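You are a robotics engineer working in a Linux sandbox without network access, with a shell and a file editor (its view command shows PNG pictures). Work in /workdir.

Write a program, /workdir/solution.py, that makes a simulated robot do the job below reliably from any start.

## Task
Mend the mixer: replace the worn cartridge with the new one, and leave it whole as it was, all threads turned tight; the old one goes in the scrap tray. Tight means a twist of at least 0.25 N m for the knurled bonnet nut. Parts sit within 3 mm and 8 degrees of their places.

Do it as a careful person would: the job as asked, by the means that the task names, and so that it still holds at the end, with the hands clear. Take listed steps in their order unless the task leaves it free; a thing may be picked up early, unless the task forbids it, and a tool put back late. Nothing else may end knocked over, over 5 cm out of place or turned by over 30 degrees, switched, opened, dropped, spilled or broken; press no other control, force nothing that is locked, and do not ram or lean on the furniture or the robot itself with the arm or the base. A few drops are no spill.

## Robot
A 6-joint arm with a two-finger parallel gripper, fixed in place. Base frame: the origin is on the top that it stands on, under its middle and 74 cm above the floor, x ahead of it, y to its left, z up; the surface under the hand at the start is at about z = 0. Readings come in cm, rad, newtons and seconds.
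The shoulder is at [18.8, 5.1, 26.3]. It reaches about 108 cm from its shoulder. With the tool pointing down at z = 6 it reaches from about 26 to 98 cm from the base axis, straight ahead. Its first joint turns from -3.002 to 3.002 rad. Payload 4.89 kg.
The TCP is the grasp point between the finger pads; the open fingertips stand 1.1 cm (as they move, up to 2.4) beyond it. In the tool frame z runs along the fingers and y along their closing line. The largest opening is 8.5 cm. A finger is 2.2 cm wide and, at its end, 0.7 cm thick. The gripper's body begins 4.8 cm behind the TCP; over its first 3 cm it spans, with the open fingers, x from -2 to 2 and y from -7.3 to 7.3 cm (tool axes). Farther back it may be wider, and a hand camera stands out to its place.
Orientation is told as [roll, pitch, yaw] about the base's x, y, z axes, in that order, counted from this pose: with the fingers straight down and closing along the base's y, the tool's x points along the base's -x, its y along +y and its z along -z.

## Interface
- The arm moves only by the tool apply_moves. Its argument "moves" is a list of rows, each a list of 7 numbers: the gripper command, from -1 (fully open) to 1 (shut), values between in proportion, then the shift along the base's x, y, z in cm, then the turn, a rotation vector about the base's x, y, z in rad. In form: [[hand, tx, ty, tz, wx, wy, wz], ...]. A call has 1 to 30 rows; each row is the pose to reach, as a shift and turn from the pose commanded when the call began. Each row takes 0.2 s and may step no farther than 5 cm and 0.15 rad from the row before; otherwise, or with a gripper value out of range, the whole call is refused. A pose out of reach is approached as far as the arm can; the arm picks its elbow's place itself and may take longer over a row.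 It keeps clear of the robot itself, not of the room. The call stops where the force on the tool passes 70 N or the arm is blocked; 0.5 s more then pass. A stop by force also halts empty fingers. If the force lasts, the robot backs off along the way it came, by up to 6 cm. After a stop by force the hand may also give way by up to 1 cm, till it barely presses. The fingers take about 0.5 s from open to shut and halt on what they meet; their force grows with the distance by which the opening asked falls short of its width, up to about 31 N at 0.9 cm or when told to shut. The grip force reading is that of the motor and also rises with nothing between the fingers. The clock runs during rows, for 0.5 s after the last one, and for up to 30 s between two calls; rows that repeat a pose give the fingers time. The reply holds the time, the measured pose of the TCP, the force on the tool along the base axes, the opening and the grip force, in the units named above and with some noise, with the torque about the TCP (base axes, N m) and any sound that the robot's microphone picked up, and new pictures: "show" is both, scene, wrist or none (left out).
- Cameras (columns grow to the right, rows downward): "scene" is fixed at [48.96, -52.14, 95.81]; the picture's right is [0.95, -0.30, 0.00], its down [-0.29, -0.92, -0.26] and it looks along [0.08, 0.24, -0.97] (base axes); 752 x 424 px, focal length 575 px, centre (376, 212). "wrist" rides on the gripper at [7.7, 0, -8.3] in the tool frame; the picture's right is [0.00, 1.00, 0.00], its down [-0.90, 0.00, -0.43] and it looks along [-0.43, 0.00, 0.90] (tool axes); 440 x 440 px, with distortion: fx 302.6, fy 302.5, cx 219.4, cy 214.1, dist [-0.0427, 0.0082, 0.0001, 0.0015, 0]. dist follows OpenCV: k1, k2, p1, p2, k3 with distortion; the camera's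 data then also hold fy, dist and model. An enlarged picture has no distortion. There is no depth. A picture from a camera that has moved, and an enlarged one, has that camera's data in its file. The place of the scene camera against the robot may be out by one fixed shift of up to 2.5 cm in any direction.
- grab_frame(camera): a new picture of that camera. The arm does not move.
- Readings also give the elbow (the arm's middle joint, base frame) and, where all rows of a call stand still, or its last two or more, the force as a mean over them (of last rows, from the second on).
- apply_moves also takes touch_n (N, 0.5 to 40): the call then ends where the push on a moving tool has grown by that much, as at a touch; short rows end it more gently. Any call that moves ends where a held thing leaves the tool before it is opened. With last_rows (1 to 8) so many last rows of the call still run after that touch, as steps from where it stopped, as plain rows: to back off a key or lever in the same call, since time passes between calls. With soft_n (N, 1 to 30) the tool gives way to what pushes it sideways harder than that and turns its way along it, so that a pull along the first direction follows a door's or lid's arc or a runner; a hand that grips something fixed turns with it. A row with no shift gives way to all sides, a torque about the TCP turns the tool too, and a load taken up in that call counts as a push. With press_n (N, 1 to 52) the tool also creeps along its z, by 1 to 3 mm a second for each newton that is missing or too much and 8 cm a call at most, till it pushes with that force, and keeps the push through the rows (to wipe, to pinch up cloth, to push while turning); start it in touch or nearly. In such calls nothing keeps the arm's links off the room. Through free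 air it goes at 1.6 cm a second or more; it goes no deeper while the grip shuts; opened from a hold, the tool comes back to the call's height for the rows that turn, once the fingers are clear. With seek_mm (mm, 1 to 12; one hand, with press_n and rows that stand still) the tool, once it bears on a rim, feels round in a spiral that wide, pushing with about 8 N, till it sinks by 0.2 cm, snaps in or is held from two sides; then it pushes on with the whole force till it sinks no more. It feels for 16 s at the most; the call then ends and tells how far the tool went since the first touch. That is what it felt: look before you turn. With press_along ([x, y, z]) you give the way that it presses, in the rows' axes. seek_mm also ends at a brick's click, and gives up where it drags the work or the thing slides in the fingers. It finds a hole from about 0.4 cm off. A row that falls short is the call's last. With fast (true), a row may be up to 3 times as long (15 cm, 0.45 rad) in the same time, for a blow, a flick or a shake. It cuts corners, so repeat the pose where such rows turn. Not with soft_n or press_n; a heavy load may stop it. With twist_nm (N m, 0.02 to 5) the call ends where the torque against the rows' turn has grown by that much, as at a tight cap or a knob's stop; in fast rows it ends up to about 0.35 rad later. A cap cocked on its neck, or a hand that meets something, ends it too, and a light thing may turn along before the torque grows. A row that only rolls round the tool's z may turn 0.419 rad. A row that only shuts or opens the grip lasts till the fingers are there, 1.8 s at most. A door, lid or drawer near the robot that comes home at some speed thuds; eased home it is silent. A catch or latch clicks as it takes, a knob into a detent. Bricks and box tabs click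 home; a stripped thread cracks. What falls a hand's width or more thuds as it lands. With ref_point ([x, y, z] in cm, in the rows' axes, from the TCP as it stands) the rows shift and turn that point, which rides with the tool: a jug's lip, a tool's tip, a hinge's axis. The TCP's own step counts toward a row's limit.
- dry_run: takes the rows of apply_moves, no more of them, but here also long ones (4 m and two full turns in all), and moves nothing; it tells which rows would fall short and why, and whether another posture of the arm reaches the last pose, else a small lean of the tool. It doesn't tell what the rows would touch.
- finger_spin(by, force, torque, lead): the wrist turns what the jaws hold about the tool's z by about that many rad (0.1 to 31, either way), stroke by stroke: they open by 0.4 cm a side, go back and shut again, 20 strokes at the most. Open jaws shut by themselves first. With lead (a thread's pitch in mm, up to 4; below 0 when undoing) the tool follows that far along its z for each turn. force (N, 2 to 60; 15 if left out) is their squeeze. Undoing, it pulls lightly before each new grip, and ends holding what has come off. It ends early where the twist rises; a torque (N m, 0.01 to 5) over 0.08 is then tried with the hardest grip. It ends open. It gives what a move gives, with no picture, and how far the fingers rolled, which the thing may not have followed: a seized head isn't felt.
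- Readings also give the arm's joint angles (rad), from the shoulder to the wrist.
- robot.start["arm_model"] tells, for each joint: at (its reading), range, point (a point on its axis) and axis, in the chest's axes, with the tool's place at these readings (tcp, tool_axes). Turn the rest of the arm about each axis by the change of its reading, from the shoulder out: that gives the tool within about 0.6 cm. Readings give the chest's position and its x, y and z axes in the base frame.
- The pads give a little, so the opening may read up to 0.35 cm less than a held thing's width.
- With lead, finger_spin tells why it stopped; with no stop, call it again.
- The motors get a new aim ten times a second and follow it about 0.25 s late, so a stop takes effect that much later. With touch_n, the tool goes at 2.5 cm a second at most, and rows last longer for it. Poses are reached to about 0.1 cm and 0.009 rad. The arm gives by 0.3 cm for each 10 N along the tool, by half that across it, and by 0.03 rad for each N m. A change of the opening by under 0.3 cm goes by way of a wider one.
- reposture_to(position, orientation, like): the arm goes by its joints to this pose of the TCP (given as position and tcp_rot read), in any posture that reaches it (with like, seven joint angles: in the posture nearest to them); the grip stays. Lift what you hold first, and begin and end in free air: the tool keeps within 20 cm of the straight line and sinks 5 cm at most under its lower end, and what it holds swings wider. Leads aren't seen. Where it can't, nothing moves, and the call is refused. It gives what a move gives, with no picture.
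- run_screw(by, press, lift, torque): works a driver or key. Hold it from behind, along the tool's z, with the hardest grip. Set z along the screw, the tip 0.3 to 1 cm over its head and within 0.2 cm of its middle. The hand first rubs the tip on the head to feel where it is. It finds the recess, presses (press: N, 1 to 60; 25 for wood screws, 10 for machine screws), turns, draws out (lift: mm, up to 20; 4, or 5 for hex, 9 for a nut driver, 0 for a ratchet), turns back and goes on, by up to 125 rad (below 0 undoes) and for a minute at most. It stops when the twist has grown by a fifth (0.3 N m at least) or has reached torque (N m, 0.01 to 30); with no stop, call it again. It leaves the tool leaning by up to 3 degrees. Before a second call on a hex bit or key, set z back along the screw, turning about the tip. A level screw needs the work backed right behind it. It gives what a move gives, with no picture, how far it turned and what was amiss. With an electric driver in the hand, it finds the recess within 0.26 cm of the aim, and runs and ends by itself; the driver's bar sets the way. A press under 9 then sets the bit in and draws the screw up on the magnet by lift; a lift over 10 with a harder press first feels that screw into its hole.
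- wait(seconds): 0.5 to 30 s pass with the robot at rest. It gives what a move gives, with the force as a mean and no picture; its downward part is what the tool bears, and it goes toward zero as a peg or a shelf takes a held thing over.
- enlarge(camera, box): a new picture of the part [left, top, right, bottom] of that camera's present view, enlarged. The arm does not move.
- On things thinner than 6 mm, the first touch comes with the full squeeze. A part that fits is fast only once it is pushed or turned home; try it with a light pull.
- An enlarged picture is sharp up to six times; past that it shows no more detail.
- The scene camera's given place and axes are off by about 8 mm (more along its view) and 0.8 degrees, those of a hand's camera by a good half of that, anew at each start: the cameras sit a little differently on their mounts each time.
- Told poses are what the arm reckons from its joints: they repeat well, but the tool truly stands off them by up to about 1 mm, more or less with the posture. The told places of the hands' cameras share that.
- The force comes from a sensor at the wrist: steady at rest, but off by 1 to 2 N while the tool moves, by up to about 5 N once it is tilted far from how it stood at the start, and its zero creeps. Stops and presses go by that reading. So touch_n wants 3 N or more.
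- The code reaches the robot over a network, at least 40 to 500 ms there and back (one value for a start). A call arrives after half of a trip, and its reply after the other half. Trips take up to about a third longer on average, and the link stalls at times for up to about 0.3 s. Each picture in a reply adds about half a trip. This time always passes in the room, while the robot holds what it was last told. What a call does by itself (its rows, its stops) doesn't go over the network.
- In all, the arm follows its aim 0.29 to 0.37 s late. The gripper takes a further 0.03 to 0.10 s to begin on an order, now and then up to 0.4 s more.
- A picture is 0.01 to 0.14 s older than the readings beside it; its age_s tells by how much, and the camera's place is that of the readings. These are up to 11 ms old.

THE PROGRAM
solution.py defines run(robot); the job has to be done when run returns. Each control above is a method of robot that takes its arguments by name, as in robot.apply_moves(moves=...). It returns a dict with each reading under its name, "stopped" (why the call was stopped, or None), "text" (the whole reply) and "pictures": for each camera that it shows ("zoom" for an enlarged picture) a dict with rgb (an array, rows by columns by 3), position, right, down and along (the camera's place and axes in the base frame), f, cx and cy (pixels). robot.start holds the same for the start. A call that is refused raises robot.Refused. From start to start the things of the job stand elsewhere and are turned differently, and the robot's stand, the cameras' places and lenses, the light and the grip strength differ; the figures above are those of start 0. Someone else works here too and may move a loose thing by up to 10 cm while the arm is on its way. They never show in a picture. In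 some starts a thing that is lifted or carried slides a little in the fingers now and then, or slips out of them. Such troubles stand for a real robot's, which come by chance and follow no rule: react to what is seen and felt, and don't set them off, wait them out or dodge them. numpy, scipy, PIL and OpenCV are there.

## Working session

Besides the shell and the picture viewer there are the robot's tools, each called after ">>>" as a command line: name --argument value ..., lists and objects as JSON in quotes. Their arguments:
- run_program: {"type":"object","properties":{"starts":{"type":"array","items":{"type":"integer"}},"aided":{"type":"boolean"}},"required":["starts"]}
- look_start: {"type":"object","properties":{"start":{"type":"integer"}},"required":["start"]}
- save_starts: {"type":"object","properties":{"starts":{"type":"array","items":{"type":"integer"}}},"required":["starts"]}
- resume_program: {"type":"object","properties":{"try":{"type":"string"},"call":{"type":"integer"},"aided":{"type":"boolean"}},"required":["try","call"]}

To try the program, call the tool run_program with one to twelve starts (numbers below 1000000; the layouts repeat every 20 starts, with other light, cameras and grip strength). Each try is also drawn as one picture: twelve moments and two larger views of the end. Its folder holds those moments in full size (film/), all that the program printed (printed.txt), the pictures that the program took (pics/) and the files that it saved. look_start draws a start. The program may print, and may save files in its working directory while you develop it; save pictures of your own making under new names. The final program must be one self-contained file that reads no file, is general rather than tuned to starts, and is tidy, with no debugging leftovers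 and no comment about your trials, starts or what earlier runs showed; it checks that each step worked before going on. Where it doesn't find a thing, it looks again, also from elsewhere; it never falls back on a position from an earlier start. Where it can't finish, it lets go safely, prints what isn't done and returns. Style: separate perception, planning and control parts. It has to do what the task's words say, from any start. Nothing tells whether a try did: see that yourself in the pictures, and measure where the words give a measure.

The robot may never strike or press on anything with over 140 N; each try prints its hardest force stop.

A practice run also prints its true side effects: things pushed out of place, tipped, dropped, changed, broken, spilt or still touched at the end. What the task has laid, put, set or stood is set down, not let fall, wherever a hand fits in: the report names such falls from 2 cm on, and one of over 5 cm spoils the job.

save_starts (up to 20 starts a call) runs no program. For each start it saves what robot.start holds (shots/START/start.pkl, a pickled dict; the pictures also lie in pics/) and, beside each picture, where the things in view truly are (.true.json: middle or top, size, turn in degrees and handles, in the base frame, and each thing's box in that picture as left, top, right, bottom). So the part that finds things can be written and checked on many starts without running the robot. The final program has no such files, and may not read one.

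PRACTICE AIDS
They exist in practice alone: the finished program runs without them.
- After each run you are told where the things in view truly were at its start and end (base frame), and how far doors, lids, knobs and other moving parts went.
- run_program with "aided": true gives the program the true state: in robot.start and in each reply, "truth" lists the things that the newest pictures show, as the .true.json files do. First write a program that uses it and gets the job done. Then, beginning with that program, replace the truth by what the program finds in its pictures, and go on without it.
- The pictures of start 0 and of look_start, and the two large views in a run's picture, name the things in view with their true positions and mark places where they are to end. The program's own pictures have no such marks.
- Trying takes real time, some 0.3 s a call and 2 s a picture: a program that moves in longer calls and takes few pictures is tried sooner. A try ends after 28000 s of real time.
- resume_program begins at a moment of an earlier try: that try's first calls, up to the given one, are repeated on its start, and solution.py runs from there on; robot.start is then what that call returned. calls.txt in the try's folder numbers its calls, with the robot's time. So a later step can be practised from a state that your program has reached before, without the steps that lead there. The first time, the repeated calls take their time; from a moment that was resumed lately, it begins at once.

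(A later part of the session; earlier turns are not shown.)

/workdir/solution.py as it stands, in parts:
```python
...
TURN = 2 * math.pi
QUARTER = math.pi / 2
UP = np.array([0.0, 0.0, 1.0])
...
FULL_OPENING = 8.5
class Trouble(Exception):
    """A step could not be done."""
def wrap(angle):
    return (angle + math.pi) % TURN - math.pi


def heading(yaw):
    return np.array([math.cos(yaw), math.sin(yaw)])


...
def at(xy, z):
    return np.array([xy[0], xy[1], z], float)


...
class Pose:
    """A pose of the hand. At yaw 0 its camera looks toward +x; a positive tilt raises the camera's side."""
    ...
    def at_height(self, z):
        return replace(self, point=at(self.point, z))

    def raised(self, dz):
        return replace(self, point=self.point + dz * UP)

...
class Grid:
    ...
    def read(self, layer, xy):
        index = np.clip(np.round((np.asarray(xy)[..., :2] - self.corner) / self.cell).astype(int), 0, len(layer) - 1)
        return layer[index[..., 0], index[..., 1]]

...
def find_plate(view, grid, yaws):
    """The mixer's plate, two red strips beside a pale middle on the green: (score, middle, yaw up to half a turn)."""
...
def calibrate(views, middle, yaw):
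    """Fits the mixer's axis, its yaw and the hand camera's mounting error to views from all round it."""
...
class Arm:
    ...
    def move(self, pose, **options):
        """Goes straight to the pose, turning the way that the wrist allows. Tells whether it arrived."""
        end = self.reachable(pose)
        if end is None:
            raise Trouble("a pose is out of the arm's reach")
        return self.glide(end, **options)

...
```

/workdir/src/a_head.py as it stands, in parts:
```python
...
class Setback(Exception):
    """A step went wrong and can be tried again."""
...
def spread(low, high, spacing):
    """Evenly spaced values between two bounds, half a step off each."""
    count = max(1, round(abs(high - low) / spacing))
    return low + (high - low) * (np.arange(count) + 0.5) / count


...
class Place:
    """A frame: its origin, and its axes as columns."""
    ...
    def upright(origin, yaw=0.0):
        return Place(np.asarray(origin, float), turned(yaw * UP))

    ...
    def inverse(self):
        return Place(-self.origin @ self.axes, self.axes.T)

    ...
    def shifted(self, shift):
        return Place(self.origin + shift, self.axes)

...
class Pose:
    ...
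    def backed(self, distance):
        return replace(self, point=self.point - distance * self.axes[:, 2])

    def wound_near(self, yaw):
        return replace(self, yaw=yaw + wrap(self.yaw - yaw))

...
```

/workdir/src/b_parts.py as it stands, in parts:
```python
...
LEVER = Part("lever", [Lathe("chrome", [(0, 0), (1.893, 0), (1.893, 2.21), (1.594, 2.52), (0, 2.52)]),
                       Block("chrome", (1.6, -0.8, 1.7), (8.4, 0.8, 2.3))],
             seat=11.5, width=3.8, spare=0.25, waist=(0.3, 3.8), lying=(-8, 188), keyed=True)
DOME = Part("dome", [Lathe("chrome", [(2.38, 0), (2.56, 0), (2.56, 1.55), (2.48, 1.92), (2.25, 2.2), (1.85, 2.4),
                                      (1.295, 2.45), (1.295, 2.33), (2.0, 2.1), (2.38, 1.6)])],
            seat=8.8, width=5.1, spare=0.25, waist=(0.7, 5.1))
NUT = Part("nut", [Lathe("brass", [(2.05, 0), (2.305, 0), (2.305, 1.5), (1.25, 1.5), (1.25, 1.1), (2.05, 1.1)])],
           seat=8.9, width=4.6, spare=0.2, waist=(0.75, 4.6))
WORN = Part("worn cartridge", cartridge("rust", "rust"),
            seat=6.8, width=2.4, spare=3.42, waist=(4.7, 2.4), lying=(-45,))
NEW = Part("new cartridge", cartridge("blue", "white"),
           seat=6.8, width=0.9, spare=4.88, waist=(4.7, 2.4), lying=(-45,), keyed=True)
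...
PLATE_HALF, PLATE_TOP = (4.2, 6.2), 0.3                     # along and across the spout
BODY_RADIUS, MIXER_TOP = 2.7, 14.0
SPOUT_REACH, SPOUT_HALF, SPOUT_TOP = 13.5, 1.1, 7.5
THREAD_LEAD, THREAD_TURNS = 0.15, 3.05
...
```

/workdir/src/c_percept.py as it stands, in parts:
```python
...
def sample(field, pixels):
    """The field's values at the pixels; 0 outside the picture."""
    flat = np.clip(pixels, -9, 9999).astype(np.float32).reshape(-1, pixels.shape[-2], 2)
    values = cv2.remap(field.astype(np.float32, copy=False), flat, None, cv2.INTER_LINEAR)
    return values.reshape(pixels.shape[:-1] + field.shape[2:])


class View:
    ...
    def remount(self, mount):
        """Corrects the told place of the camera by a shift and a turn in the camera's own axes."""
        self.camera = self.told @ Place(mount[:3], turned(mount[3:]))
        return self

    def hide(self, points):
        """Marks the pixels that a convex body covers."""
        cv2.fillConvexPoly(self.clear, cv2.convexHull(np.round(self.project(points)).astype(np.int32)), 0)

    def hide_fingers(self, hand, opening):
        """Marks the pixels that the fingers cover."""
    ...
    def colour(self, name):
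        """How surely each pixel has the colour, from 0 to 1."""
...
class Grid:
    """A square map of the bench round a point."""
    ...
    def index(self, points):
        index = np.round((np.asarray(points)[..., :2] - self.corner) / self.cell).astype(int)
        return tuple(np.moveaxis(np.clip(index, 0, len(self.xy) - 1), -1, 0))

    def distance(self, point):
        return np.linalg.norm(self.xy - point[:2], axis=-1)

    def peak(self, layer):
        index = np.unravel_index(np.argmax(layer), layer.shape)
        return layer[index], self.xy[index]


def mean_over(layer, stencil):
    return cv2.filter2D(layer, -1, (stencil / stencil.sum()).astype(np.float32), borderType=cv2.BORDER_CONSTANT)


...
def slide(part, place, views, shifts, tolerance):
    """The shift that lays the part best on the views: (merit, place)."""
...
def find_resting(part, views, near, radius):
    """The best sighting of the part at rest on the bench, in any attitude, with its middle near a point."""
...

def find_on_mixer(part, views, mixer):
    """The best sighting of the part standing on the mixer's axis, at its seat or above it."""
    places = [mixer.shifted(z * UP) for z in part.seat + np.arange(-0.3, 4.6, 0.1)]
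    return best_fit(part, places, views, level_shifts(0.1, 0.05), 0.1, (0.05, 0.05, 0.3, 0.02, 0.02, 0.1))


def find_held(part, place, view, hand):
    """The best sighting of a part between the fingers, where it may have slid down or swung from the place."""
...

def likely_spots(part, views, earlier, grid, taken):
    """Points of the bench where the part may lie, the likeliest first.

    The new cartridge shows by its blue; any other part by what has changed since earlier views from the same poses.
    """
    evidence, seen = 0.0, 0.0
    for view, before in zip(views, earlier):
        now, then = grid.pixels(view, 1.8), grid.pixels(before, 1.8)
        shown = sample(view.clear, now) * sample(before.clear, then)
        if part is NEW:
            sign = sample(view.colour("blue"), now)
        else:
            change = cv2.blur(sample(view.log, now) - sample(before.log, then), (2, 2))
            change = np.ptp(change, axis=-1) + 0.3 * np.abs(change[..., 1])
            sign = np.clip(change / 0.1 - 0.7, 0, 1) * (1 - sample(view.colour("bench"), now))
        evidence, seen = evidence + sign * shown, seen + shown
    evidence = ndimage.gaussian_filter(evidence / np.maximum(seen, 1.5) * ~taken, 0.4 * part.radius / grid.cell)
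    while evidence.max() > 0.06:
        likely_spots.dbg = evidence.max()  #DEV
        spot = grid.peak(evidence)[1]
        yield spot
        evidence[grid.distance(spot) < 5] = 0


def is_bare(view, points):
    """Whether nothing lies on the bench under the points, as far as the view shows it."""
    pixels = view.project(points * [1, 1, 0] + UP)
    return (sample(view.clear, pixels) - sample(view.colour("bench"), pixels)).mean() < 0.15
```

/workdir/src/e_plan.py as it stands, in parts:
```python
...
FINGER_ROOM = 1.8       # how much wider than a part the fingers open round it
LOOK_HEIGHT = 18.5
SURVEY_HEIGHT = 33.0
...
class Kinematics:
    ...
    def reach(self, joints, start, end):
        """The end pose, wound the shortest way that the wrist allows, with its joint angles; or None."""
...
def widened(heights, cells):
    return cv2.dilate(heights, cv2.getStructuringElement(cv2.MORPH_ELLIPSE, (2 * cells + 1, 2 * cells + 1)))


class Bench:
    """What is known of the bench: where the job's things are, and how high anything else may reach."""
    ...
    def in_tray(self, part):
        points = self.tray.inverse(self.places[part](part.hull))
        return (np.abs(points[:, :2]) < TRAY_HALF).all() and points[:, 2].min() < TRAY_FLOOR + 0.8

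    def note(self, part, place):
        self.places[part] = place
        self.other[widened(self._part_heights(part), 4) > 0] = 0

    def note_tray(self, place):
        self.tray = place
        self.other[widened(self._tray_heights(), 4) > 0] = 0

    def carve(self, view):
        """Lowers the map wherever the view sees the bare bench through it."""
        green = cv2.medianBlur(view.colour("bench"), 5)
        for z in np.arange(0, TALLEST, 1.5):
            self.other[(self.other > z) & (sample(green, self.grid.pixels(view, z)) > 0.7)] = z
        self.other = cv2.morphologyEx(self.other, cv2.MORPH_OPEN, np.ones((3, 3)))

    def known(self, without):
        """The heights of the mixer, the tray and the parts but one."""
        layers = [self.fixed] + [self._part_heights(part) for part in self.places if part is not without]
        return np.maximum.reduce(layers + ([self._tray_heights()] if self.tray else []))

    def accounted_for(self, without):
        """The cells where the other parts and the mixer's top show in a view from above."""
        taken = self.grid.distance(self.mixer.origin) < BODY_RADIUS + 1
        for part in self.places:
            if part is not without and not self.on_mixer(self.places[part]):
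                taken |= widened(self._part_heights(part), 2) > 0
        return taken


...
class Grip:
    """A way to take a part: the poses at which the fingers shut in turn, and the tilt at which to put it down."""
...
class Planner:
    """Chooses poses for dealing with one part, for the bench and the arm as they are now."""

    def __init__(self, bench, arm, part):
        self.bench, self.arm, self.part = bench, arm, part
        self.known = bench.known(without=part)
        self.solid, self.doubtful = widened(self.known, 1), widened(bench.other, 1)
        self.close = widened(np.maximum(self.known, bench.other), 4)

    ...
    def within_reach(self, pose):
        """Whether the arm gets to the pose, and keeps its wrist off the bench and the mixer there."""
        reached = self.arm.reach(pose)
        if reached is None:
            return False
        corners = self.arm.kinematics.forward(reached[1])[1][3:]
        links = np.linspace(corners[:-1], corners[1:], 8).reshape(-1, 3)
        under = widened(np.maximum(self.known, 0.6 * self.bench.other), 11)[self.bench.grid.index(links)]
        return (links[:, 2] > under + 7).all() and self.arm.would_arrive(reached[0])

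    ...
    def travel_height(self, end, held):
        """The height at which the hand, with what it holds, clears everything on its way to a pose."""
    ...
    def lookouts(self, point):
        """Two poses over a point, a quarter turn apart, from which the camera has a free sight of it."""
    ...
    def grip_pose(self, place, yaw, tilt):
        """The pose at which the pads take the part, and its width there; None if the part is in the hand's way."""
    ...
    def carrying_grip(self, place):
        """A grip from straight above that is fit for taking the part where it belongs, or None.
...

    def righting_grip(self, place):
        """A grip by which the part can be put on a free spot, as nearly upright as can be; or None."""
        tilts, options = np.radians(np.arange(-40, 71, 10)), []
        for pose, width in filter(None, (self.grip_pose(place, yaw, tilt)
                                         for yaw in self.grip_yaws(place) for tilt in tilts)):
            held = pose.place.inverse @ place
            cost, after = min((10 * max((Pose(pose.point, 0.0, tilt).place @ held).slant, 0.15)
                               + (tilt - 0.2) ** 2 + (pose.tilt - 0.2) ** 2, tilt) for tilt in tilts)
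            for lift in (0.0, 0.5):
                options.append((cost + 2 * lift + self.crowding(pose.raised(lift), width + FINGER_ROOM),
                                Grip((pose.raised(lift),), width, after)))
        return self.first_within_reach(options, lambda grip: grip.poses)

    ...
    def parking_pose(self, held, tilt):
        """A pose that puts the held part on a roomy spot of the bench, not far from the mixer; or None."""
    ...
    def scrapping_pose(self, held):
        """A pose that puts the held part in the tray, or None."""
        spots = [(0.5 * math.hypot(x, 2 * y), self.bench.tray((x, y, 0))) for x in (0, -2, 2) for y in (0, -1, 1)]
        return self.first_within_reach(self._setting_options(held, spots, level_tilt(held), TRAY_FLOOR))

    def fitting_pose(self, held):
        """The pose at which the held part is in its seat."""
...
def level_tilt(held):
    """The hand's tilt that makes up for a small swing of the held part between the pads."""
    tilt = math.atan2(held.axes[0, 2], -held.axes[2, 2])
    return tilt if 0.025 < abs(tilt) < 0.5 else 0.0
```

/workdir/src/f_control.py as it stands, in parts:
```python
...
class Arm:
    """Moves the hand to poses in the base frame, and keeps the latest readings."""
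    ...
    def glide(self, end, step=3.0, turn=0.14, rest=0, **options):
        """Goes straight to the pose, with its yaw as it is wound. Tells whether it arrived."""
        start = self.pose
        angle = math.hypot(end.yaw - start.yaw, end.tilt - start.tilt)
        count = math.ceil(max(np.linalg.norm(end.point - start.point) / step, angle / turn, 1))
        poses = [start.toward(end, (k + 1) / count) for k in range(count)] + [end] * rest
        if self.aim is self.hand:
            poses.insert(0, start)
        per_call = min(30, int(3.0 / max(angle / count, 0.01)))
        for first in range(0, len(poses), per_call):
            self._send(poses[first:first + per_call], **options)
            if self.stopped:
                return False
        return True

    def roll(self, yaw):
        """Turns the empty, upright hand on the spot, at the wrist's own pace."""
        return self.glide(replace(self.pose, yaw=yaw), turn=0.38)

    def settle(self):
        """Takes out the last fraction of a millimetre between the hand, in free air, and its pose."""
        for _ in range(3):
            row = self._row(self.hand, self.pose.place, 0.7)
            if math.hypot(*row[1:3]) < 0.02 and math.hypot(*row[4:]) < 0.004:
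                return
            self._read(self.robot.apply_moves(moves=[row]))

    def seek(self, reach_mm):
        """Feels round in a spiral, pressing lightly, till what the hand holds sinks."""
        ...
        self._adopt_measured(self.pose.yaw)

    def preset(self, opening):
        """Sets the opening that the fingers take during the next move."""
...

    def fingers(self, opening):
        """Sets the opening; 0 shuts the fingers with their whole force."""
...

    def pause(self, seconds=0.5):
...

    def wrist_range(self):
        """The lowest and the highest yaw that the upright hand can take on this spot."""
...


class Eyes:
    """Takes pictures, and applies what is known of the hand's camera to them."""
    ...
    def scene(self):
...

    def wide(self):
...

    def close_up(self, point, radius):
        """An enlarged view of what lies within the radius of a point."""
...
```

```bash
cd /workdir && python - <<'E'
p='src/f_control.py'; s=open(p).read()
s=s.replace('''        if self.aim is self.hand:
            poses.insert(0, start)
''','')
open(p,'w').write(s)
p='src/b_parts.py'; s=open(p).read()
s=s.replace("BODY_RADIUS, MIXER_TOP = 2.7, 14.0","BODY_RADIUS, BODY_TOP = 2.7, 10.0")
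open(p,'w').write(s)
p='src/e_plan.py'; s=open(p).read()
s=s.replace("MIXER_TOP","BODY_TOP")
s=s.replace("def __init__(self, bench, arm, part):\n        self.bench, self.arm, self.part = bench, arm, part","def __init__(self, bench, arm, part=None):\n        self.bench, self.arm, self.part = bench, arm, part")
open(p,'w').write(s)
p='src/c_percept.py'; s=open(p).read()
a=s.index('def likely_spots'); b=s.index('def is_bare')
s=s[:a]+'''def likely_spots(part, views, earlier, grid, taken):
    """Points of the bench where the part may lie, the likeliest first.

    The new cartridge shows by its blue. Any other part shows by hiding the bench, and by what has changed
    since earlier views from the same poses, where there are such.
    """
    signs = green = seen = 0.0
    for view, before in itertools.zip_longest(views, earlier):
        pixels = grid.pixels(view, 1.8)
        shown, bench = sample(view.clear, pixels), sample(view.colour("bench"), pixels)
        sign = sample(view.colour("blue"), pixels) if part is NEW else shown - bench
        if before is not None and part is not NEW:
            change = cv2.blur(sample(view.log, pixels) - sample(before.log, grid.pixels(before, 1.8)), (2, 2))
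            sign *= np.clip((np.ptp(change, axis=-1) + 0.3 * np.abs(change[..., 1])) / 0.1 - 0.7, 0, 1)
        signs, green, seen = signs + sign, green + bench, seen + shown
    ring = np.abs(Grid((0, 0), 10, grid.cell).distance(np.zeros(2)) - part.radius - 2) < 1
    evidence = ndimage.gaussian_filter(signs / np.maximum(seen, 1.5) * ~taken, 0.4 * part.radius / grid.cell)
    evidence *= 0.3 + 0.7 * mean_over(green / np.maximum(seen, 1), ring) ** 2
    for _ in range(4):
        strength, spot = grid.peak(evidence)
        print("spot", part.name, spot.round(1), round(float(strength), 2))  #DEV
        if strength > 0.03:
            yield spot
        evidence[grid.distance(spot) < 4.5] = 0


'''+s[b:]
open(p,'w').write(s)
E
cat > src/g_job.py <<'E'


class Hand:
    """Takes the hand about the bench, and grips, watches and lets go of parts."""

    def __init__(self, arm, eyes, bench):
        self.arm, self.eyes, self.bench = arm, eyes, bench
        self.part = self.held = None        # the part in the fingers, and its place in the tool frame

    def planner(self, part=None):
        return Planner(self.bench, self.arm, part or self.part)

    @property
    def load(self):
        """The place of the held part in the base frame."""
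        return self.arm.hand @ self.held

    def hold(self, part, held):
        self.part, self.held = part, held
        self.arm.sounds.clear()

    def _part_with(self):
        self.bench.places[self.part] = self.load
        self.part = self.held = None

    def check_load(self):
        """Looks at the held part and takes note of any slide. Tells whether it was recognised."""
        if self.arm.width < 0.4:
            self._part_with()
            raise Setback("it slipped out of the fingers")
        view = self.eyes.close_up(self.load(self.part.height / 2 * UP), 4.5)
        sighting = find_held(self.part, self.load, view, self.arm.hand)
        dbg("held", self.part, sighting, [view], self.arm.hand)  #DEV
        if sighting.sure:
            self.held = self.arm.hand.inverse @ sighting.place
        return sighting.sure

    def try_move(self, pose, **options):
        """Goes straight to the pose, and tells whether it arrived."""
        arrived = self.arm.glide(pose, **options)
        alarm = "left the tool" in self.arm.stopped
        if self.part and (alarm or "thud" in self.arm.sounds or self.arm.width < 0.4):
            self.arm.pause(1.5)
            self.arm.sounds.clear()
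            self.check_load()
            return self.try_move(pose, **options) if alarm else arrived
        return arrived

    def move(self, pose, **options):
        if not self.try_move(pose, **options):
            raise Setback(f"the arm did not arrive ({self.arm.stopped})")

    def travel(self, pose):
        """Goes up as far as needed, and across to above the pose. Gives the pose as the wrist is then wound."""
        reached = self.arm.reach(pose)
        if reached is None:
            raise Setback("a pose is out of the arm's reach")
        height = self.planner().travel_height(reached[0], self.held)
        if self.arm.pose.point[2] < height:
            self.move(self.arm.pose.at_height(height), step=2.0)
        self.move(reached[0].at_height(max(height, pose.point[2])))
        return reached[0]

    def grasp(self, grip):
        """Lowers the open fingers round a part and shuts them, at each of the grip's poses."""
        opening = grip.width + FINGER_ROOM
        self.arm.preset(opening)
        first = self.travel(grip.poses[0])
        self.move(first, step=0.4, touch_n=6)
        for pose in grip.poses:
            if pose is not grip.poses[0]:
                self.arm.fingers(opening)
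                self.arm.roll(first.yaw + pose.yaw - grip.poses[0].yaw)
            self.arm.settle()
            self.arm.fingers(0)
            if abs(self.arm.width - grip.width) > 0.3:
                width = self.arm.width
                self.arm.fingers(opening)
                raise Setback(f"the fingers shut to {width:.1f} cm and not to {grip.width:.1f} cm")

    def release(self):
        """Opens the fingers and draws them back off the part."""
        self._part_with()
        self.arm.fingers(self.arm.width + FINGER_ROOM)
        self.move(self.arm.pose.backed(5.0), step=1.0)

    def set_down(self, pose):
        """From above the pose, lowers the held part till it bears, and lets go of it."""
        before = self.load(self.part.hull)[:, 2].min()
        recognised = self.check_load()
        pose = pose.raised(before - self.load(self.part.hull)[:, 2].min())
        if self.try_move(pose.raised(1.2), step=0.5, touch_n=5):
            self.try_move(pose.raised(-0.6), step=0.1, touch_n=3.5)
        elif recognised and self.check_load() and self.load(self.part.hull)[:, 2].min() > 1.5:
            raise Setback("it met something on the way down")
        self.release()


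def survey_poses(arm, middle):
    """Poses from which the hand's camera sees the mixer and the bench from four sides."""
    yaws = np.mean(arm.wrist_range()) + QUARTER * np.array([1.5, 0.5, -0.5, -1.5])
    return [Pose(at(middle - 4 * heading(yaw), SURVEY_HEIGHT), yaw) for yaw in yaws]


def fly(arm, pose):
    """Takes the hand to a pose high over everything, before the bench is known. Tells whether it arrived."""
    arm.glide(arm.pose.at_height(max(arm.pose.point[2], SURVEY_HEIGHT)))
    reached = arm.reach(pose)
    return reached is not None and arm.glide(reached[0])


def mixer_guesses(arm, eyes):
    """Points where the mixer may be: first as seen from the start, then from other poses."""
    grid = Grid((35, 0), 75, 0.5)
    for bearing in (None, -0.7, 0.0, -1.4, 0.7, 1.4):
        if bearing is None or fly(arm, Pose(at(55 * heading(bearing), 42), bearing, 0.3)):
            found = [find_plate(view, grid, spread(0, math.pi, 0.1)) for view in (eyes.scene(), eyes.wide())]
            yield from (middle for score, middle, _ in sorted(found, key=lambda entry: -entry[0]) if score > 0.04)


def study_mixer(arm, eyes, guess):
    """Looks at the mixer from all round and calibrates the camera on it. Gives its place and a survey, or None."""
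    if not fly(arm, Pose(at(guess, SURVEY_HEIGHT), arm.pose.yaw)):
        return None
    score, middle, yaw = find_plate(eyes.wide(), Grid(guess, 25, 0.4), spread(0, math.pi, 0.07))
    if score < 0.08:
        return None
    survey, close_ups = [], []
    for pose in survey_poses(arm, middle):
        if arm.glide(pose):
            survey.append((pose, eyes.wide()))
            close_ups.append(eyes.close_up(at(middle, 3), 8.5))
    if not arm.glide(Pose(at(middle, LOOK_HEIGHT), arm.pose.yaw), step=2.0):
        return None
    for pose, _ in reversed(survey):
        if arm.roll(pose.yaw):
            close_ups.append(eyes.close_up(at(middle, 5), 8.5))
    fitted = calibrate(close_ups, middle, yaw)
    if fitted is None:
        return None
    mixer, eyes.mount = fitted
    eyes.cast = np.median([view.cast for _, view in survey], 0)
    print("mixer", mixer.origin.round(2), round(math.degrees(mixer.yaw), 1))  #DEV
    return mixer, [(pose, view.remount(eyes.mount).hide_fingers(pose.place, arm.width)) for pose, view in survey]


class Scout:
    """Finds things by taking the hand's camera to where they may be."""

    def __init__(self, hand, survey):
        self.hand, self.arm, self.eyes, self.bench = hand, hand.arm, hand.eyes, hand.bench
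        self.poses, self.views = zip(*survey)
        for view in self.views:
            self.bench.carve(view)
        tray = find_tray(self.views, self.bench.grid)
        if tray is not None:
            self.bench.note_tray(tray)

    def _go(self, pose):
        if self.hand.part is None:
            self.arm.preset(FULL_OPENING)
        self.hand.travel(pose)

    def glance(self):
        """A wide view from where the hand is."""
        view = self.eyes.wide()
        if self.hand.part is not None:
            view.hide(self.hand.load(self.hand.part.hull))
        self.bench.carve(view)
        return view

    def _tour(self, poses):
        views = []
        for pose in poses:
            self._go(pose)
            views.append(self.glance())
        return views

    def _outer_poses(self):
        poses = [Pose(self.bench.mixer(at(22 * heading(angle), SURVEY_HEIGHT + 5)), self.arm.pose.yaw, 0.3)
                 for angle in spread(0, TURN, TURN / 6)]
        return list(filter(self.hand.planner().within_reach, poses))

    def _close_ups(self, poses, point, radius):
        """Views of a point from poses that differ by their yaw alone."""
        self._go(poses[0])
        views = [self.eyes.close_up(point, radius)]
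        reached = self.arm.reach(replace(self.arm.pose, yaw=poses[1].yaw))
        if reached is not None and self.arm.roll(reached[0].yaw):
            views.append(self.eyes.close_up(point, radius))
        return views

    def on_mixer(self, part):
        """The part's place if it is on the mixer, or None."""
        side = math.copysign(QUARTER, wrap(self.arm.pose.yaw - self.bench.mixer.yaw))
        poses = [Pose(at(self.bench.mixer.origin, LOOK_HEIGHT), self.bench.mixer.yaw + turn) for turn in (side, -side)]
        views = self._close_ups(poses, self.bench.seat(part)(part.height * UP), 4.5)
        sighting = find_on_mixer(part, views, self.bench.mixer)
        dbg("mixer", part, sighting, views)  #DEV
        return sighting.place if sighting.sure else None

    def near(self, part, spot):
        """The part's place if it rests near the spot, or None."""
        poses = self.hand.planner().lookouts(spot)
        if poses is None:
            return None
        views = self._close_ups(poses, at(spot, part.height / 2), part.radius + 3.5)
        sighting = find_resting(part, views, spot, 3.0)
        dbg("rest", part, sighting, views)  #DEV
        return settled(part, sighting.place) if sighting.sure else None

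    def _spots(self, part):
        """Points where the part may lie; more of the bench is searched as they run out."""
        bench = self.bench
        if part in bench.places:
            yield bench.places.pop(part)(part.middle)
        else:
            yield from itertools.islice(likely_spots(part, self.views, self.views, bench.grid, bench.fixed > 0), 1)
        taken = bench.accounted_for()
        yield from likely_spots(part, self._tour(self.poses), self.views, bench.grid, taken)
        views = self._tour(self._outer_poses())
        yield from likely_spots(part, views, [], bench.grid, taken | (widened(bench.known(part), 3) > 0))

    def find(self, part):
        """Finds the part wherever it is, and notes its place."""
        was_on_mixer = part in self.bench.places and self.bench.on_mixer(self.bench.places[part])
        place = self.on_mixer(part) if was_on_mixer else None
        place = place or next(filter(None, (self.near(part, spot) for spot in self._spots(part))), None)
        place = place or self.on_mixer(part)
        if place is None:
            raise Trouble(f"the {part.name} is nowhere to be seen")
        self.bench.note(part, place)
        return place

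    def find_tray(self):
        """Looks at the tray where it was, else all over the bench, and notes its place."""
        for search in (lambda: self.poses, self._outer_poses, list):
            if self.bench.tray is not None:
                self._go(Pose(at(self.bench.tray.origin, LOOK_HEIGHT), self.arm.pose.yaw))
                tray = find_tray([self.glance()], Grid(self.bench.tray.origin, 20, 0.25))
                if tray is not None:
                    self.bench.note_tray(tray)
                    return
            views = self._tour(search())
            self.bench.tray = find_tray(views, self.bench.grid) if views else None
        raise Trouble("the scrap tray is nowhere to be seen")


class Fitter:
    """Does the steps of the job, each with its checks."""

    ATTEMPTS = 6
    TIGHT = 0.4     # N m, with a margin over the 0.25 that is asked

    def __init__(self, hand, scout):
        self.hand, self.scout, self.arm, self.bench = hand, scout, hand.arm, hand.bench
        self.untouched = set(self.bench.places)

    def bring(self, part, deliver):
        """Fetches the part and delivers it, beginning again after each setback."""
        for _ in range(self.ATTEMPTS):
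            try:
                if self.hand.part is None:
                    self.fetch(part)
                deliver(self, part)
                return
            except (Setback, self.arm.robot.Refused) as setback:
                print(f"Setback with the {part.name}: {setback}.")
        raise Trouble(f"too many setbacks with the {part.name}")

    def fetch(self, part):
        """Ends with the part in the hand, held from above. A part that has fallen over is stood up first."""
        for _ in range(6):
            place = self.bench.places[part] if part in self.untouched else self.scout.find(part)
            self.untouched.discard(part)
            if self.bench.on_mixer(place):
                self.take_off(part, place)
                return
            planner = self.hand.planner(part)
            grip = planner.carrying_grip(place)
            if grip is not None:
                self.pick_up(part, place, grip)
                return
            grip = planner.righting_grip(place)
            if grip is None:
                raise Trouble(f"the {part.name} lies where the hand cannot get at it")
            print("righting", round(math.degrees(place.slant)), grip.poses[0].point.round(1), np.degrees([grip.poses[0].yaw, grip.poses[0].tilt, grip.tilt_after]).round())  #DEV
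            self.pick_up(part, place, grip)
            self.park(part, grip.tilt_after)
        raise Setback("it does not stay upright")

    def pick_up(self, part, place, grip):
        self.hand.grasp(grip)
        self.hand.hold(part, grip.poses[-1].place.inverse @ place)
        self.hand.move(self.arm.pose.raised(1.5), step=0.5)

    def take_off(self, part, place):
        """Takes the part off the mixer."""
        place = Place.upright(place.origin, place.yaw if part.keyed else self.bench.mixer.yaw)
        pose, width = self.hand.planner(part).grip_pose(place, place.yaw, 0.0)
        self.hand.grasp(Grip((pose,), width))
        if part is NUT:
            self.unscrew()
        self.hand.hold(part, pose.place.inverse @ place)
        self.hand.move(self.arm.pose.raised(3.5), step=0.4)
        self.hand.check_load()

    def park(self, part, tilt=None):
        """Sets the held part down on a spot of the bench that is seen to be free."""
        for looks_left in (3, 2, 1, 0):
            held = self.hand.held
            pose = self.hand.planner().parking_pose(held, level_tilt(held) if tilt is None else tilt)
            if pose is None:
                raise Trouble(f"there is no free spot for the {part.name}")
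            pose = self.hand.travel(pose)
            footprint = (pose.place @ held)(part.middle + 1.3 * (part.hull - part.middle))
            if not looks_left or is_bare(self.scout.glance(), footprint):
                if self.hand.set_down(pose):
                    return
            print("spot refused", pose.point.round(1))  #DEV
            self.bench.shunned[self.bench.grid.index(footprint)] = True
        raise Trouble(f"there is no free spot for the {part.name}")

    def scrap(self, part):
        """Sets the held part down in the tray."""
        self.scout.find_tray()
        self.hand.check_load()
        pose = self.hand.planner().scrapping_pose(self.hand.held)
        if pose is None:
            raise Trouble("the hand cannot get at the scrap tray")
        if not self.hand.set_down(self.hand.travel(pose)):
            raise Setback("it met something over the tray")
        self.scout.find_tray()
        seen = self.scout.near(part, self.bench.places[part](part.middle))
        if seen is not None:
            self.bench.note(part, seen)
        if not self.bench.in_tray(part):
            raise Setback("it is not in the tray")

    def fit(self, part):
        """Puts the held part in its seat, and looks whether it sits there."""
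        self.hand.travel(self.hand.planner().fitting_pose(self.hand.held))
        self.hand.check_load()
        if not self.insert(part):
            self.hand.move(self.arm.pose.raised(3.5), step=0.4)
            self.park(part)
            raise Setback("it did not go into its seat")
        screwed = part is not NUT or self.screw_on()
        self.hand.release()
        place = self.scout.on_mixer(part)
        if place is not None:
            self.bench.note(part, place)
        seat, place = self.bench.seat(part), self.bench.places[part]
        turned_by = abs(wrap(place.yaw - seat.yaw)) if part.keyed else 0.0
        if not screwed or place.origin[2] - part.seat > 0.25 or max(turned_by, place.slant) > 0.12:
            raise Setback("it does not sit fast in its seat")

    def insert(self, part):
        """Lowers the held part onto its seat, feeling round where it catches. Tells whether it got there."""
        goal = self.hand.planner().fitting_pose(self.hand.held).wound_near(self.arm.pose.yaw)
        landing = part.seat + (THREAD_TURNS * THREAD_LEAD if part is NUT else 0.0)
        push = 8 if part in (DOME, LEVER) else 4

        def is_home():
            return self.hand.load.origin[2] < landing + 0.3

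        self.hand.move(goal.raised(4.4), step=1.0)
        self.arm.settle()
        for turn, reach_mm in ((0.0, 2), (0.05, 2), (-0.05, 3), (0.0, 4), (0.0, 0)):
            self.hand.try_move(self.arm.pose.at_height(goal.point[2] - 0.6), step=0.15, touch_n=push)
            print("in", part.name, round(self.hand.load.origin[2] - landing, 2), self.arm.sounds)  #DEV
            if is_home() or self.hand.check_load() and is_home():
                return True
            if reach_mm and part.keyed:
                self.hand.move(replace(self.arm.pose.raised(0.1), yaw=goal.yaw + turn))
            if reach_mm:
                self.arm.seek(reach_mm)
        return False

    def _regrip(self, yaw, lift=0.0):
        self.arm.fingers(NUT.width + 1.4)
        self.arm.glide(Pose(at(self.bench.mixer.origin, self.arm.pose.point[2] + lift), self.arm.pose.yaw))
        self.arm.roll(yaw)
        self.arm.fingers(0)

    def _stroke(self, yaw, press=0.0, **options):
        """Turns the nut to the yaw, following the thread. Tells whether it got there."""
        start = self.arm.pose
        rise = (yaw - start.yaw) * THREAD_LEAD / TURN - press
        return self.arm.glide(Pose(at(self.bench.mixer.origin, start.point[2] + rise), yaw), turn=0.12, **options)

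    def unscrew(self):
        """Undoes the gripped nut stroke by stroke, till it follows a light pull."""
        for _ in range(7):
            low, high = self.arm.wrist_range()
            self._stroke(high)
            before = self.arm.hand.origin[2]
            self.arm.glide(self.arm.pose.raised(0.35), rest=2)
            print("pull", round(self.arm.hand.origin[2] - before, 2))  #DEV
            if self.arm.hand.origin[2] > before + 0.25:
                return
            self.arm.glide(self.arm.pose.raised(-0.35))
            self._regrip(low)
        self.arm.fingers(NUT.width + FINGER_ROOM)
        raise Setback("it does not come off")

    def screw_on(self):
        """Runs the nut down and tightens it. Tells whether it then bears the twist that is asked."""
        for _ in range(7):
            low, high = self.arm.wrist_range()
            stopped = not self._stroke(low, press=0.12, twist_nm=self.TIGHT)
            resists = stopped or abs(self.arm.twist) > self.TIGHT / 2
            self._regrip(high, lift=0.0 if stopped else 0.12)
            if resists and self._holds_twist():
                return True
        return False

    def _holds_twist(self):
        """Turns on in small steps, and reads the twist at rest after each."""
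        zero, twists = self.arm.twist, []
        for _ in range(7):
            self.arm.glide(replace(self.arm.pose, yaw=self.arm.pose.yaw - 0.04), rest=2)
            twists.append(abs(self.arm.twist - zero))
            if len(twists) > 1 and min(twists[-2:]) > self.TIGHT:
                break
        print("twists", round(zero, 2), np.round(twists, 2), self.arm.sounds)  #DEV
        return np.median(twists[-3:]) > 0.3

    def withdraw(self):
        """Sets down whatever is still held, and takes the hand clear."""
        if self.hand.part is not None:
            self.park(self.hand.part)
        self.arm.fingers(min(self.arm.width + FINGER_ROOM, FULL_OPENING))
        self.arm.glide(self.arm.pose.at_height(SURVEY_HEIGHT))


STEPS = (("take off the lever", LEVER, Fitter.park),
         ("take off the dome", DOME, Fitter.park),
         ("undo the bonnet nut", NUT, Fitter.park),
         ("put the worn cartridge in the scrap tray", WORN, Fitter.scrap),
         ("fit the new cartridge", NEW, Fitter.fit),
         ("tighten the bonnet nut", NUT, Fitter.fit),
         ("fit the dome", DOME, Fitter.fit),
         ("fit the lever", LEVER, Fitter.fit))


def run(robot):
    arm = Arm(robot)
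    eyes = Eyes(robot, arm)
    found = next(filter(None, (study_mixer(arm, eyes, guess) for guess in mixer_guesses(arm, eyes))), None)
    if found is None:
        print("Nothing is done: the mixer is nowhere to be seen.")
        return
    mixer, survey = found
    hand = Hand(arm, eyes, Bench(mixer))
    fitter = Fitter(hand, Scout(hand, survey))
    robot.fitter = fitter  #DEV
    steps = list(STEPS)
    try:
        while steps:
            fitter.bring(*steps[0][1:])
            steps.pop(0)
        print("The mixer is mended.")
    except Trouble as trouble:
        print(f"Stopped, since {trouble}. Not done: {'; '.join(step[0] for step in steps)}.")
    try:
        fitter.withdraw()
    except (Trouble, Setback, robot.Refused) as trouble:
        print(f"The hand could not be taken clear: {trouble}.")
E
python - <<'E'
p='/workdir/src/g_job.py'; s=open(p).read()
s=s.replace('''lowers the held part till it bears, and lets go of it."""''','''lowers the held part till it bears and lets go. Tells whether the way was free."""''')
s=s.replace('''            raise Setback("it met something on the way down")
        self.release()
''','''            return False
        self.release()
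        return True
''')
open(p,'w').write(s)
p='/workdir/src/e_plan.py'; s=open(p).read()
s=s.replace("def accounted_for(self, without):","def accounted_for(self):").replace("if part is not without and not self.on_mixer(self.places[part]):","if not self.on_mixer(self.places[part]):").replace("where the other parts and the mixer's top","where the known parts and the mixer's top")
open(p,'w').write(s)
p='/workdir/src/c_percept.py'; s=open(p).read()
s=s.replace('''def find_on_mixer(''','''def settled(part, place):
    """The place of a resting part without the small errors that put it askew or off the bench."""
    if place.slant < 0.06:
        place = Place.upright(place.origin, place.yaw)
    lowest = place(part.hull)[:, 2].min()
    return place.shifted(-lowest * UP) if lowest < 0.25 else place


def find_on_mixer(''')
open(p,'w').write(s)
E
cat > dev/rec2.py <<'E'


import pickle as _pickle, traceback as _tb, time as _time, builtins as _bi
_LOG=[]; _TXT=[]; _SHORT=[]
def print(*a):
    s=' '.join(str(x) for x in a); _TXT.append('%d %s'%(len(_LOG),s))
    if s[0].isupper(): _SHORT.append(s)
def dbg(kind,part,s,views,hand=None):
    pl=s.place if hand is None else hand.inverse@s.place
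    print(kind,part.name[:5],pl.origin.round(2),'yaw %.1f sl %.1f e%.2f c%.2f'%(math.degrees(s.place.yaw),math.degrees(s.place.slant),s.edges,s.colour),'' if s.sure else 'UNSURE')
    _LOG[-1].setdefault('dbg',[]).append(dict(kind=kind,part=part.name,origin=s.place.origin,axes=s.place.axes,edges=s.edges,colour=s.colour,n=len(views)))
class _Rec:
    def __init__(s, robot):
        s._r=robot; s.start=robot.start; s.Refused=robot.Refused; s.tag=''; s.fitter=None; s._add('start',{},robot.start)
    def _add(s,name,kw,r):
        r2=dict(r); r2['pictures']={k:dict(v,rgb=cv2.imencode('.png',v['rgb'])[1]) for k,v in (r.get('pictures') or {}).items()}
        st=[f.name for f in _tb.extract_stack()[:-2] if f.filename==_Rec.__init__.__code__.co_filename]
        _LOG.append(dict(name=name,kw=kw,reply=r2,tag=s.tag,stack=st,cpu=_time.process_time()))
    def __getattr__(s,name):
        f=getattr(s._r,name)
        def g(**kw):
            r=f(**kw); s._add(name,kw,r); return r
        return g
_run=run
def run(robot):
    rec=_Rec(robot)
    try: _run(rec)
    except Exception: print('X',_tb.format_exc()[-900:])
    finally:
        if rec.fitter:
            b=rec.fitter.bench; e=rec.fitter.hand.eyes
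            _LOG[0]['state']=dict(M=b.mixer.origin,psi=b.mixer.yaw,mount=e.mount,cast=e.cast,other=b.other,known=b.known(None))
        _pickle.dump(_LOG,open('log.pkl','wb')); open('trace.txt','w').write('\n'.join(_TXT)+'\n')
        _bi.print(' '.join(_SHORT),'cpu %d'%_time.process_time())
E
cat > build.sh <<'E'
#!/bin/bash
# build.sh dev [extra] | final
cd /workdir
if [ "$1" = final ]; then cat src/[a-g]_*.py | grep -v '#DEV' > solution.py
else cat src/[a-g]_*.py $2 dev/rec2.py > solution.py; fi
python -m py_compile solution.py && wc -l solution.py; rm -rf __pycache__
E
chmod +x build.sh; ./build.sh dev; python -m pyflakes solution.py 2>&1 | head
```

```text
1768 solution.py
python3.13: No module named pyflakes
```

>>> run_program --starts '[24]' --aided true

```text
start 24: the program ran to its end; ended at 644 s after 328 calls; force stops 0; side effects: none; picture: runs/012_start24/film.png
truly, at the start (base frame, cm): new cartridge middle [54.8, -22.8, 3.3], turned -162.0 degrees; chrome dome middle [44.4, -27.7, 10.0], turned 10.0 degrees; mixer lever middle [45.0, -30.9, 12.8], turned 10.0 degrees; scrap tray top [59.8, -36.9, 0.4], turned 153.0 degrees; scrap tray middle [59.8, -36.9, 1.3], turned 153.0 degrees
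truly, at the end (base frame, cm): chrome dome middle [44.4, -27.7, 10.0], turned -79.0 degrees; mixer lever middle [44.9, -30.9, 12.8], turned 10.0 degrees; worn cartridge middle [59.9, -36.9, 3.7], turned 10.0 degrees; scrap tray top [59.8, -36.9, 0.4], turned 153.0 degrees; scrap tray middle [59.8, -36.9, 1.3], turned 153.0 degrees; mixer leaflet middle [67.6, -9.6, 13.3], turned -49.0 degrees
The mixer is mended. cpu 34
```

```bash
cd /workdir && ls && ls runs | tail -5 && ls runs/012_start24 && cat runs/012_start24/trace.txt | head -200
```

```text
build.sh
dev
ds.py
lg.py
mont.py
pics
runs
shots
solution.py
src
start0
t.py
tcal.py
tdim.py
thand.py
tplate.py
trest.py
v
011_start30
011_start34
011_start37
011_start38
012_start24
calls.txt
film
film.png
log.pkl
pics
printed.txt
solution.py
trace.txt
27 mixer [ 44.37 -27.75   0.  ] -80.3
35 held lever [-0.02  0.01  2.53] yaw -79.8 sl 0.5 e0.89 c0.97 
39 held lever [-0.03  0.05  2.54] yaw -79.7 sl 0.4 e0.95 c0.96 
49 held dome [-0.   -0.01  2.28] yaw -80.0 sl 0.1 e0.76 c1.00 
54 held dome [0.11 0.03 2.23] yaw -20.4 sl 0.1 e0.77 c1.00 
68 pull 0.01
77 pull 0.0
86 pull 0.0
95 pull 0.32
97 held nut [ 0.12 -0.02  2.43] yaw 111.2 sl 0.2 e0.88 c0.87 
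102 held nut [0.12 0.03 2.41] yaw 111.2 sl 0.2 e0.88 c0.88 
114 held worn  [0.   0.05 5.85] yaw -80.3 sl 0.1 e0.85 c0.97 
118 held worn  [0.  0.  5.9] yaw -80.1 sl 0.2 e0.73 c0.99 
121 held worn  [ 0.   -0.01  5.94] yaw -80.1 sl 0.1 e0.78 c0.98 
133 rest worn  [ 59.86 -36.85   0.21] yaw 7.3 sl 0.2 e0.72 c0.98 
133 spot new cartridge [ 29.4 -10.3] 0.31
140 rest new c [ 24.69 -11.19   1.65] yaw -43.6 sl 89.1 e0.28 c0.54 UNSURE
148 spot new cartridge [ 29.4 -10.3] 0.3
154 rest new c [30.26 -4.86  1.67] yaw -47.8 sl 88.5 e0.30 c0.48 UNSURE
154 spot new cartridge [ 54.4 -23.3] 0.23
160 rest new c [ 5.485e+01 -2.298e+01  1.000e-02] yaw 107.1 sl 0.4 e0.88 c0.99 
180 held new c [-0.    0.02  7.35] yaw -80.2 sl 0.3 e0.87 c0.97 
185 in new cartridge 2.67 []
186 held new c [-0.    0.02  7.24] yaw -80.1 sl 0.5 e0.77 c0.99 
189 in new cartridge 0.02 []
196 mixer new c [ 44.41 -27.74   6.71] yaw -80.9 sl 0.0 e0.76 c0.69 
202 rest nut [ 4.328e+01 -1.368e+01  3.000e-02] yaw 0.0 sl 0.1 e0.94 c0.97 
220 held nut [ 0.   -0.    2.42] yaw -125.2 sl 0.2 e0.84 c0.83 
225 in nut -0.08 []
255 twists -0.03 [0.4  0.47 0.41] []
263 mixer nut [ 44.37 -27.75   8.84] yaw -80.3 sl 0.1 e0.74 c0.83 
269 rest dome [ 3.792e+01 -4.027e+01 -3.000e-02] yaw 0.0 sl 0.9 e0.69 c1.00 
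286 held dome [-0.    0.05  2.29] yaw -147.7 sl 0.3 e0.90 c1.00 
290 in dome 0.07 ['snap']
297 mixer dome [ 44.38 -27.74   8.91] yaw -80.3 sl 0.1 e0.65 c0.99 
303 rest lever [ 27.8  -29.99   0.04] yaw -79.5 sl 0.1 e0.72 c0.96 
314 held lever [-0.05  0.01  2.57] yaw -81.1 sl 0.4 e0.89 c0.97 
320 in lever 0.03 ['snap']
327 mixer lever [ 44.37 -27.74  11.49] yaw -80.4 sl 0.5 e0.79 c0.93 
327 The mixer is mended.
```

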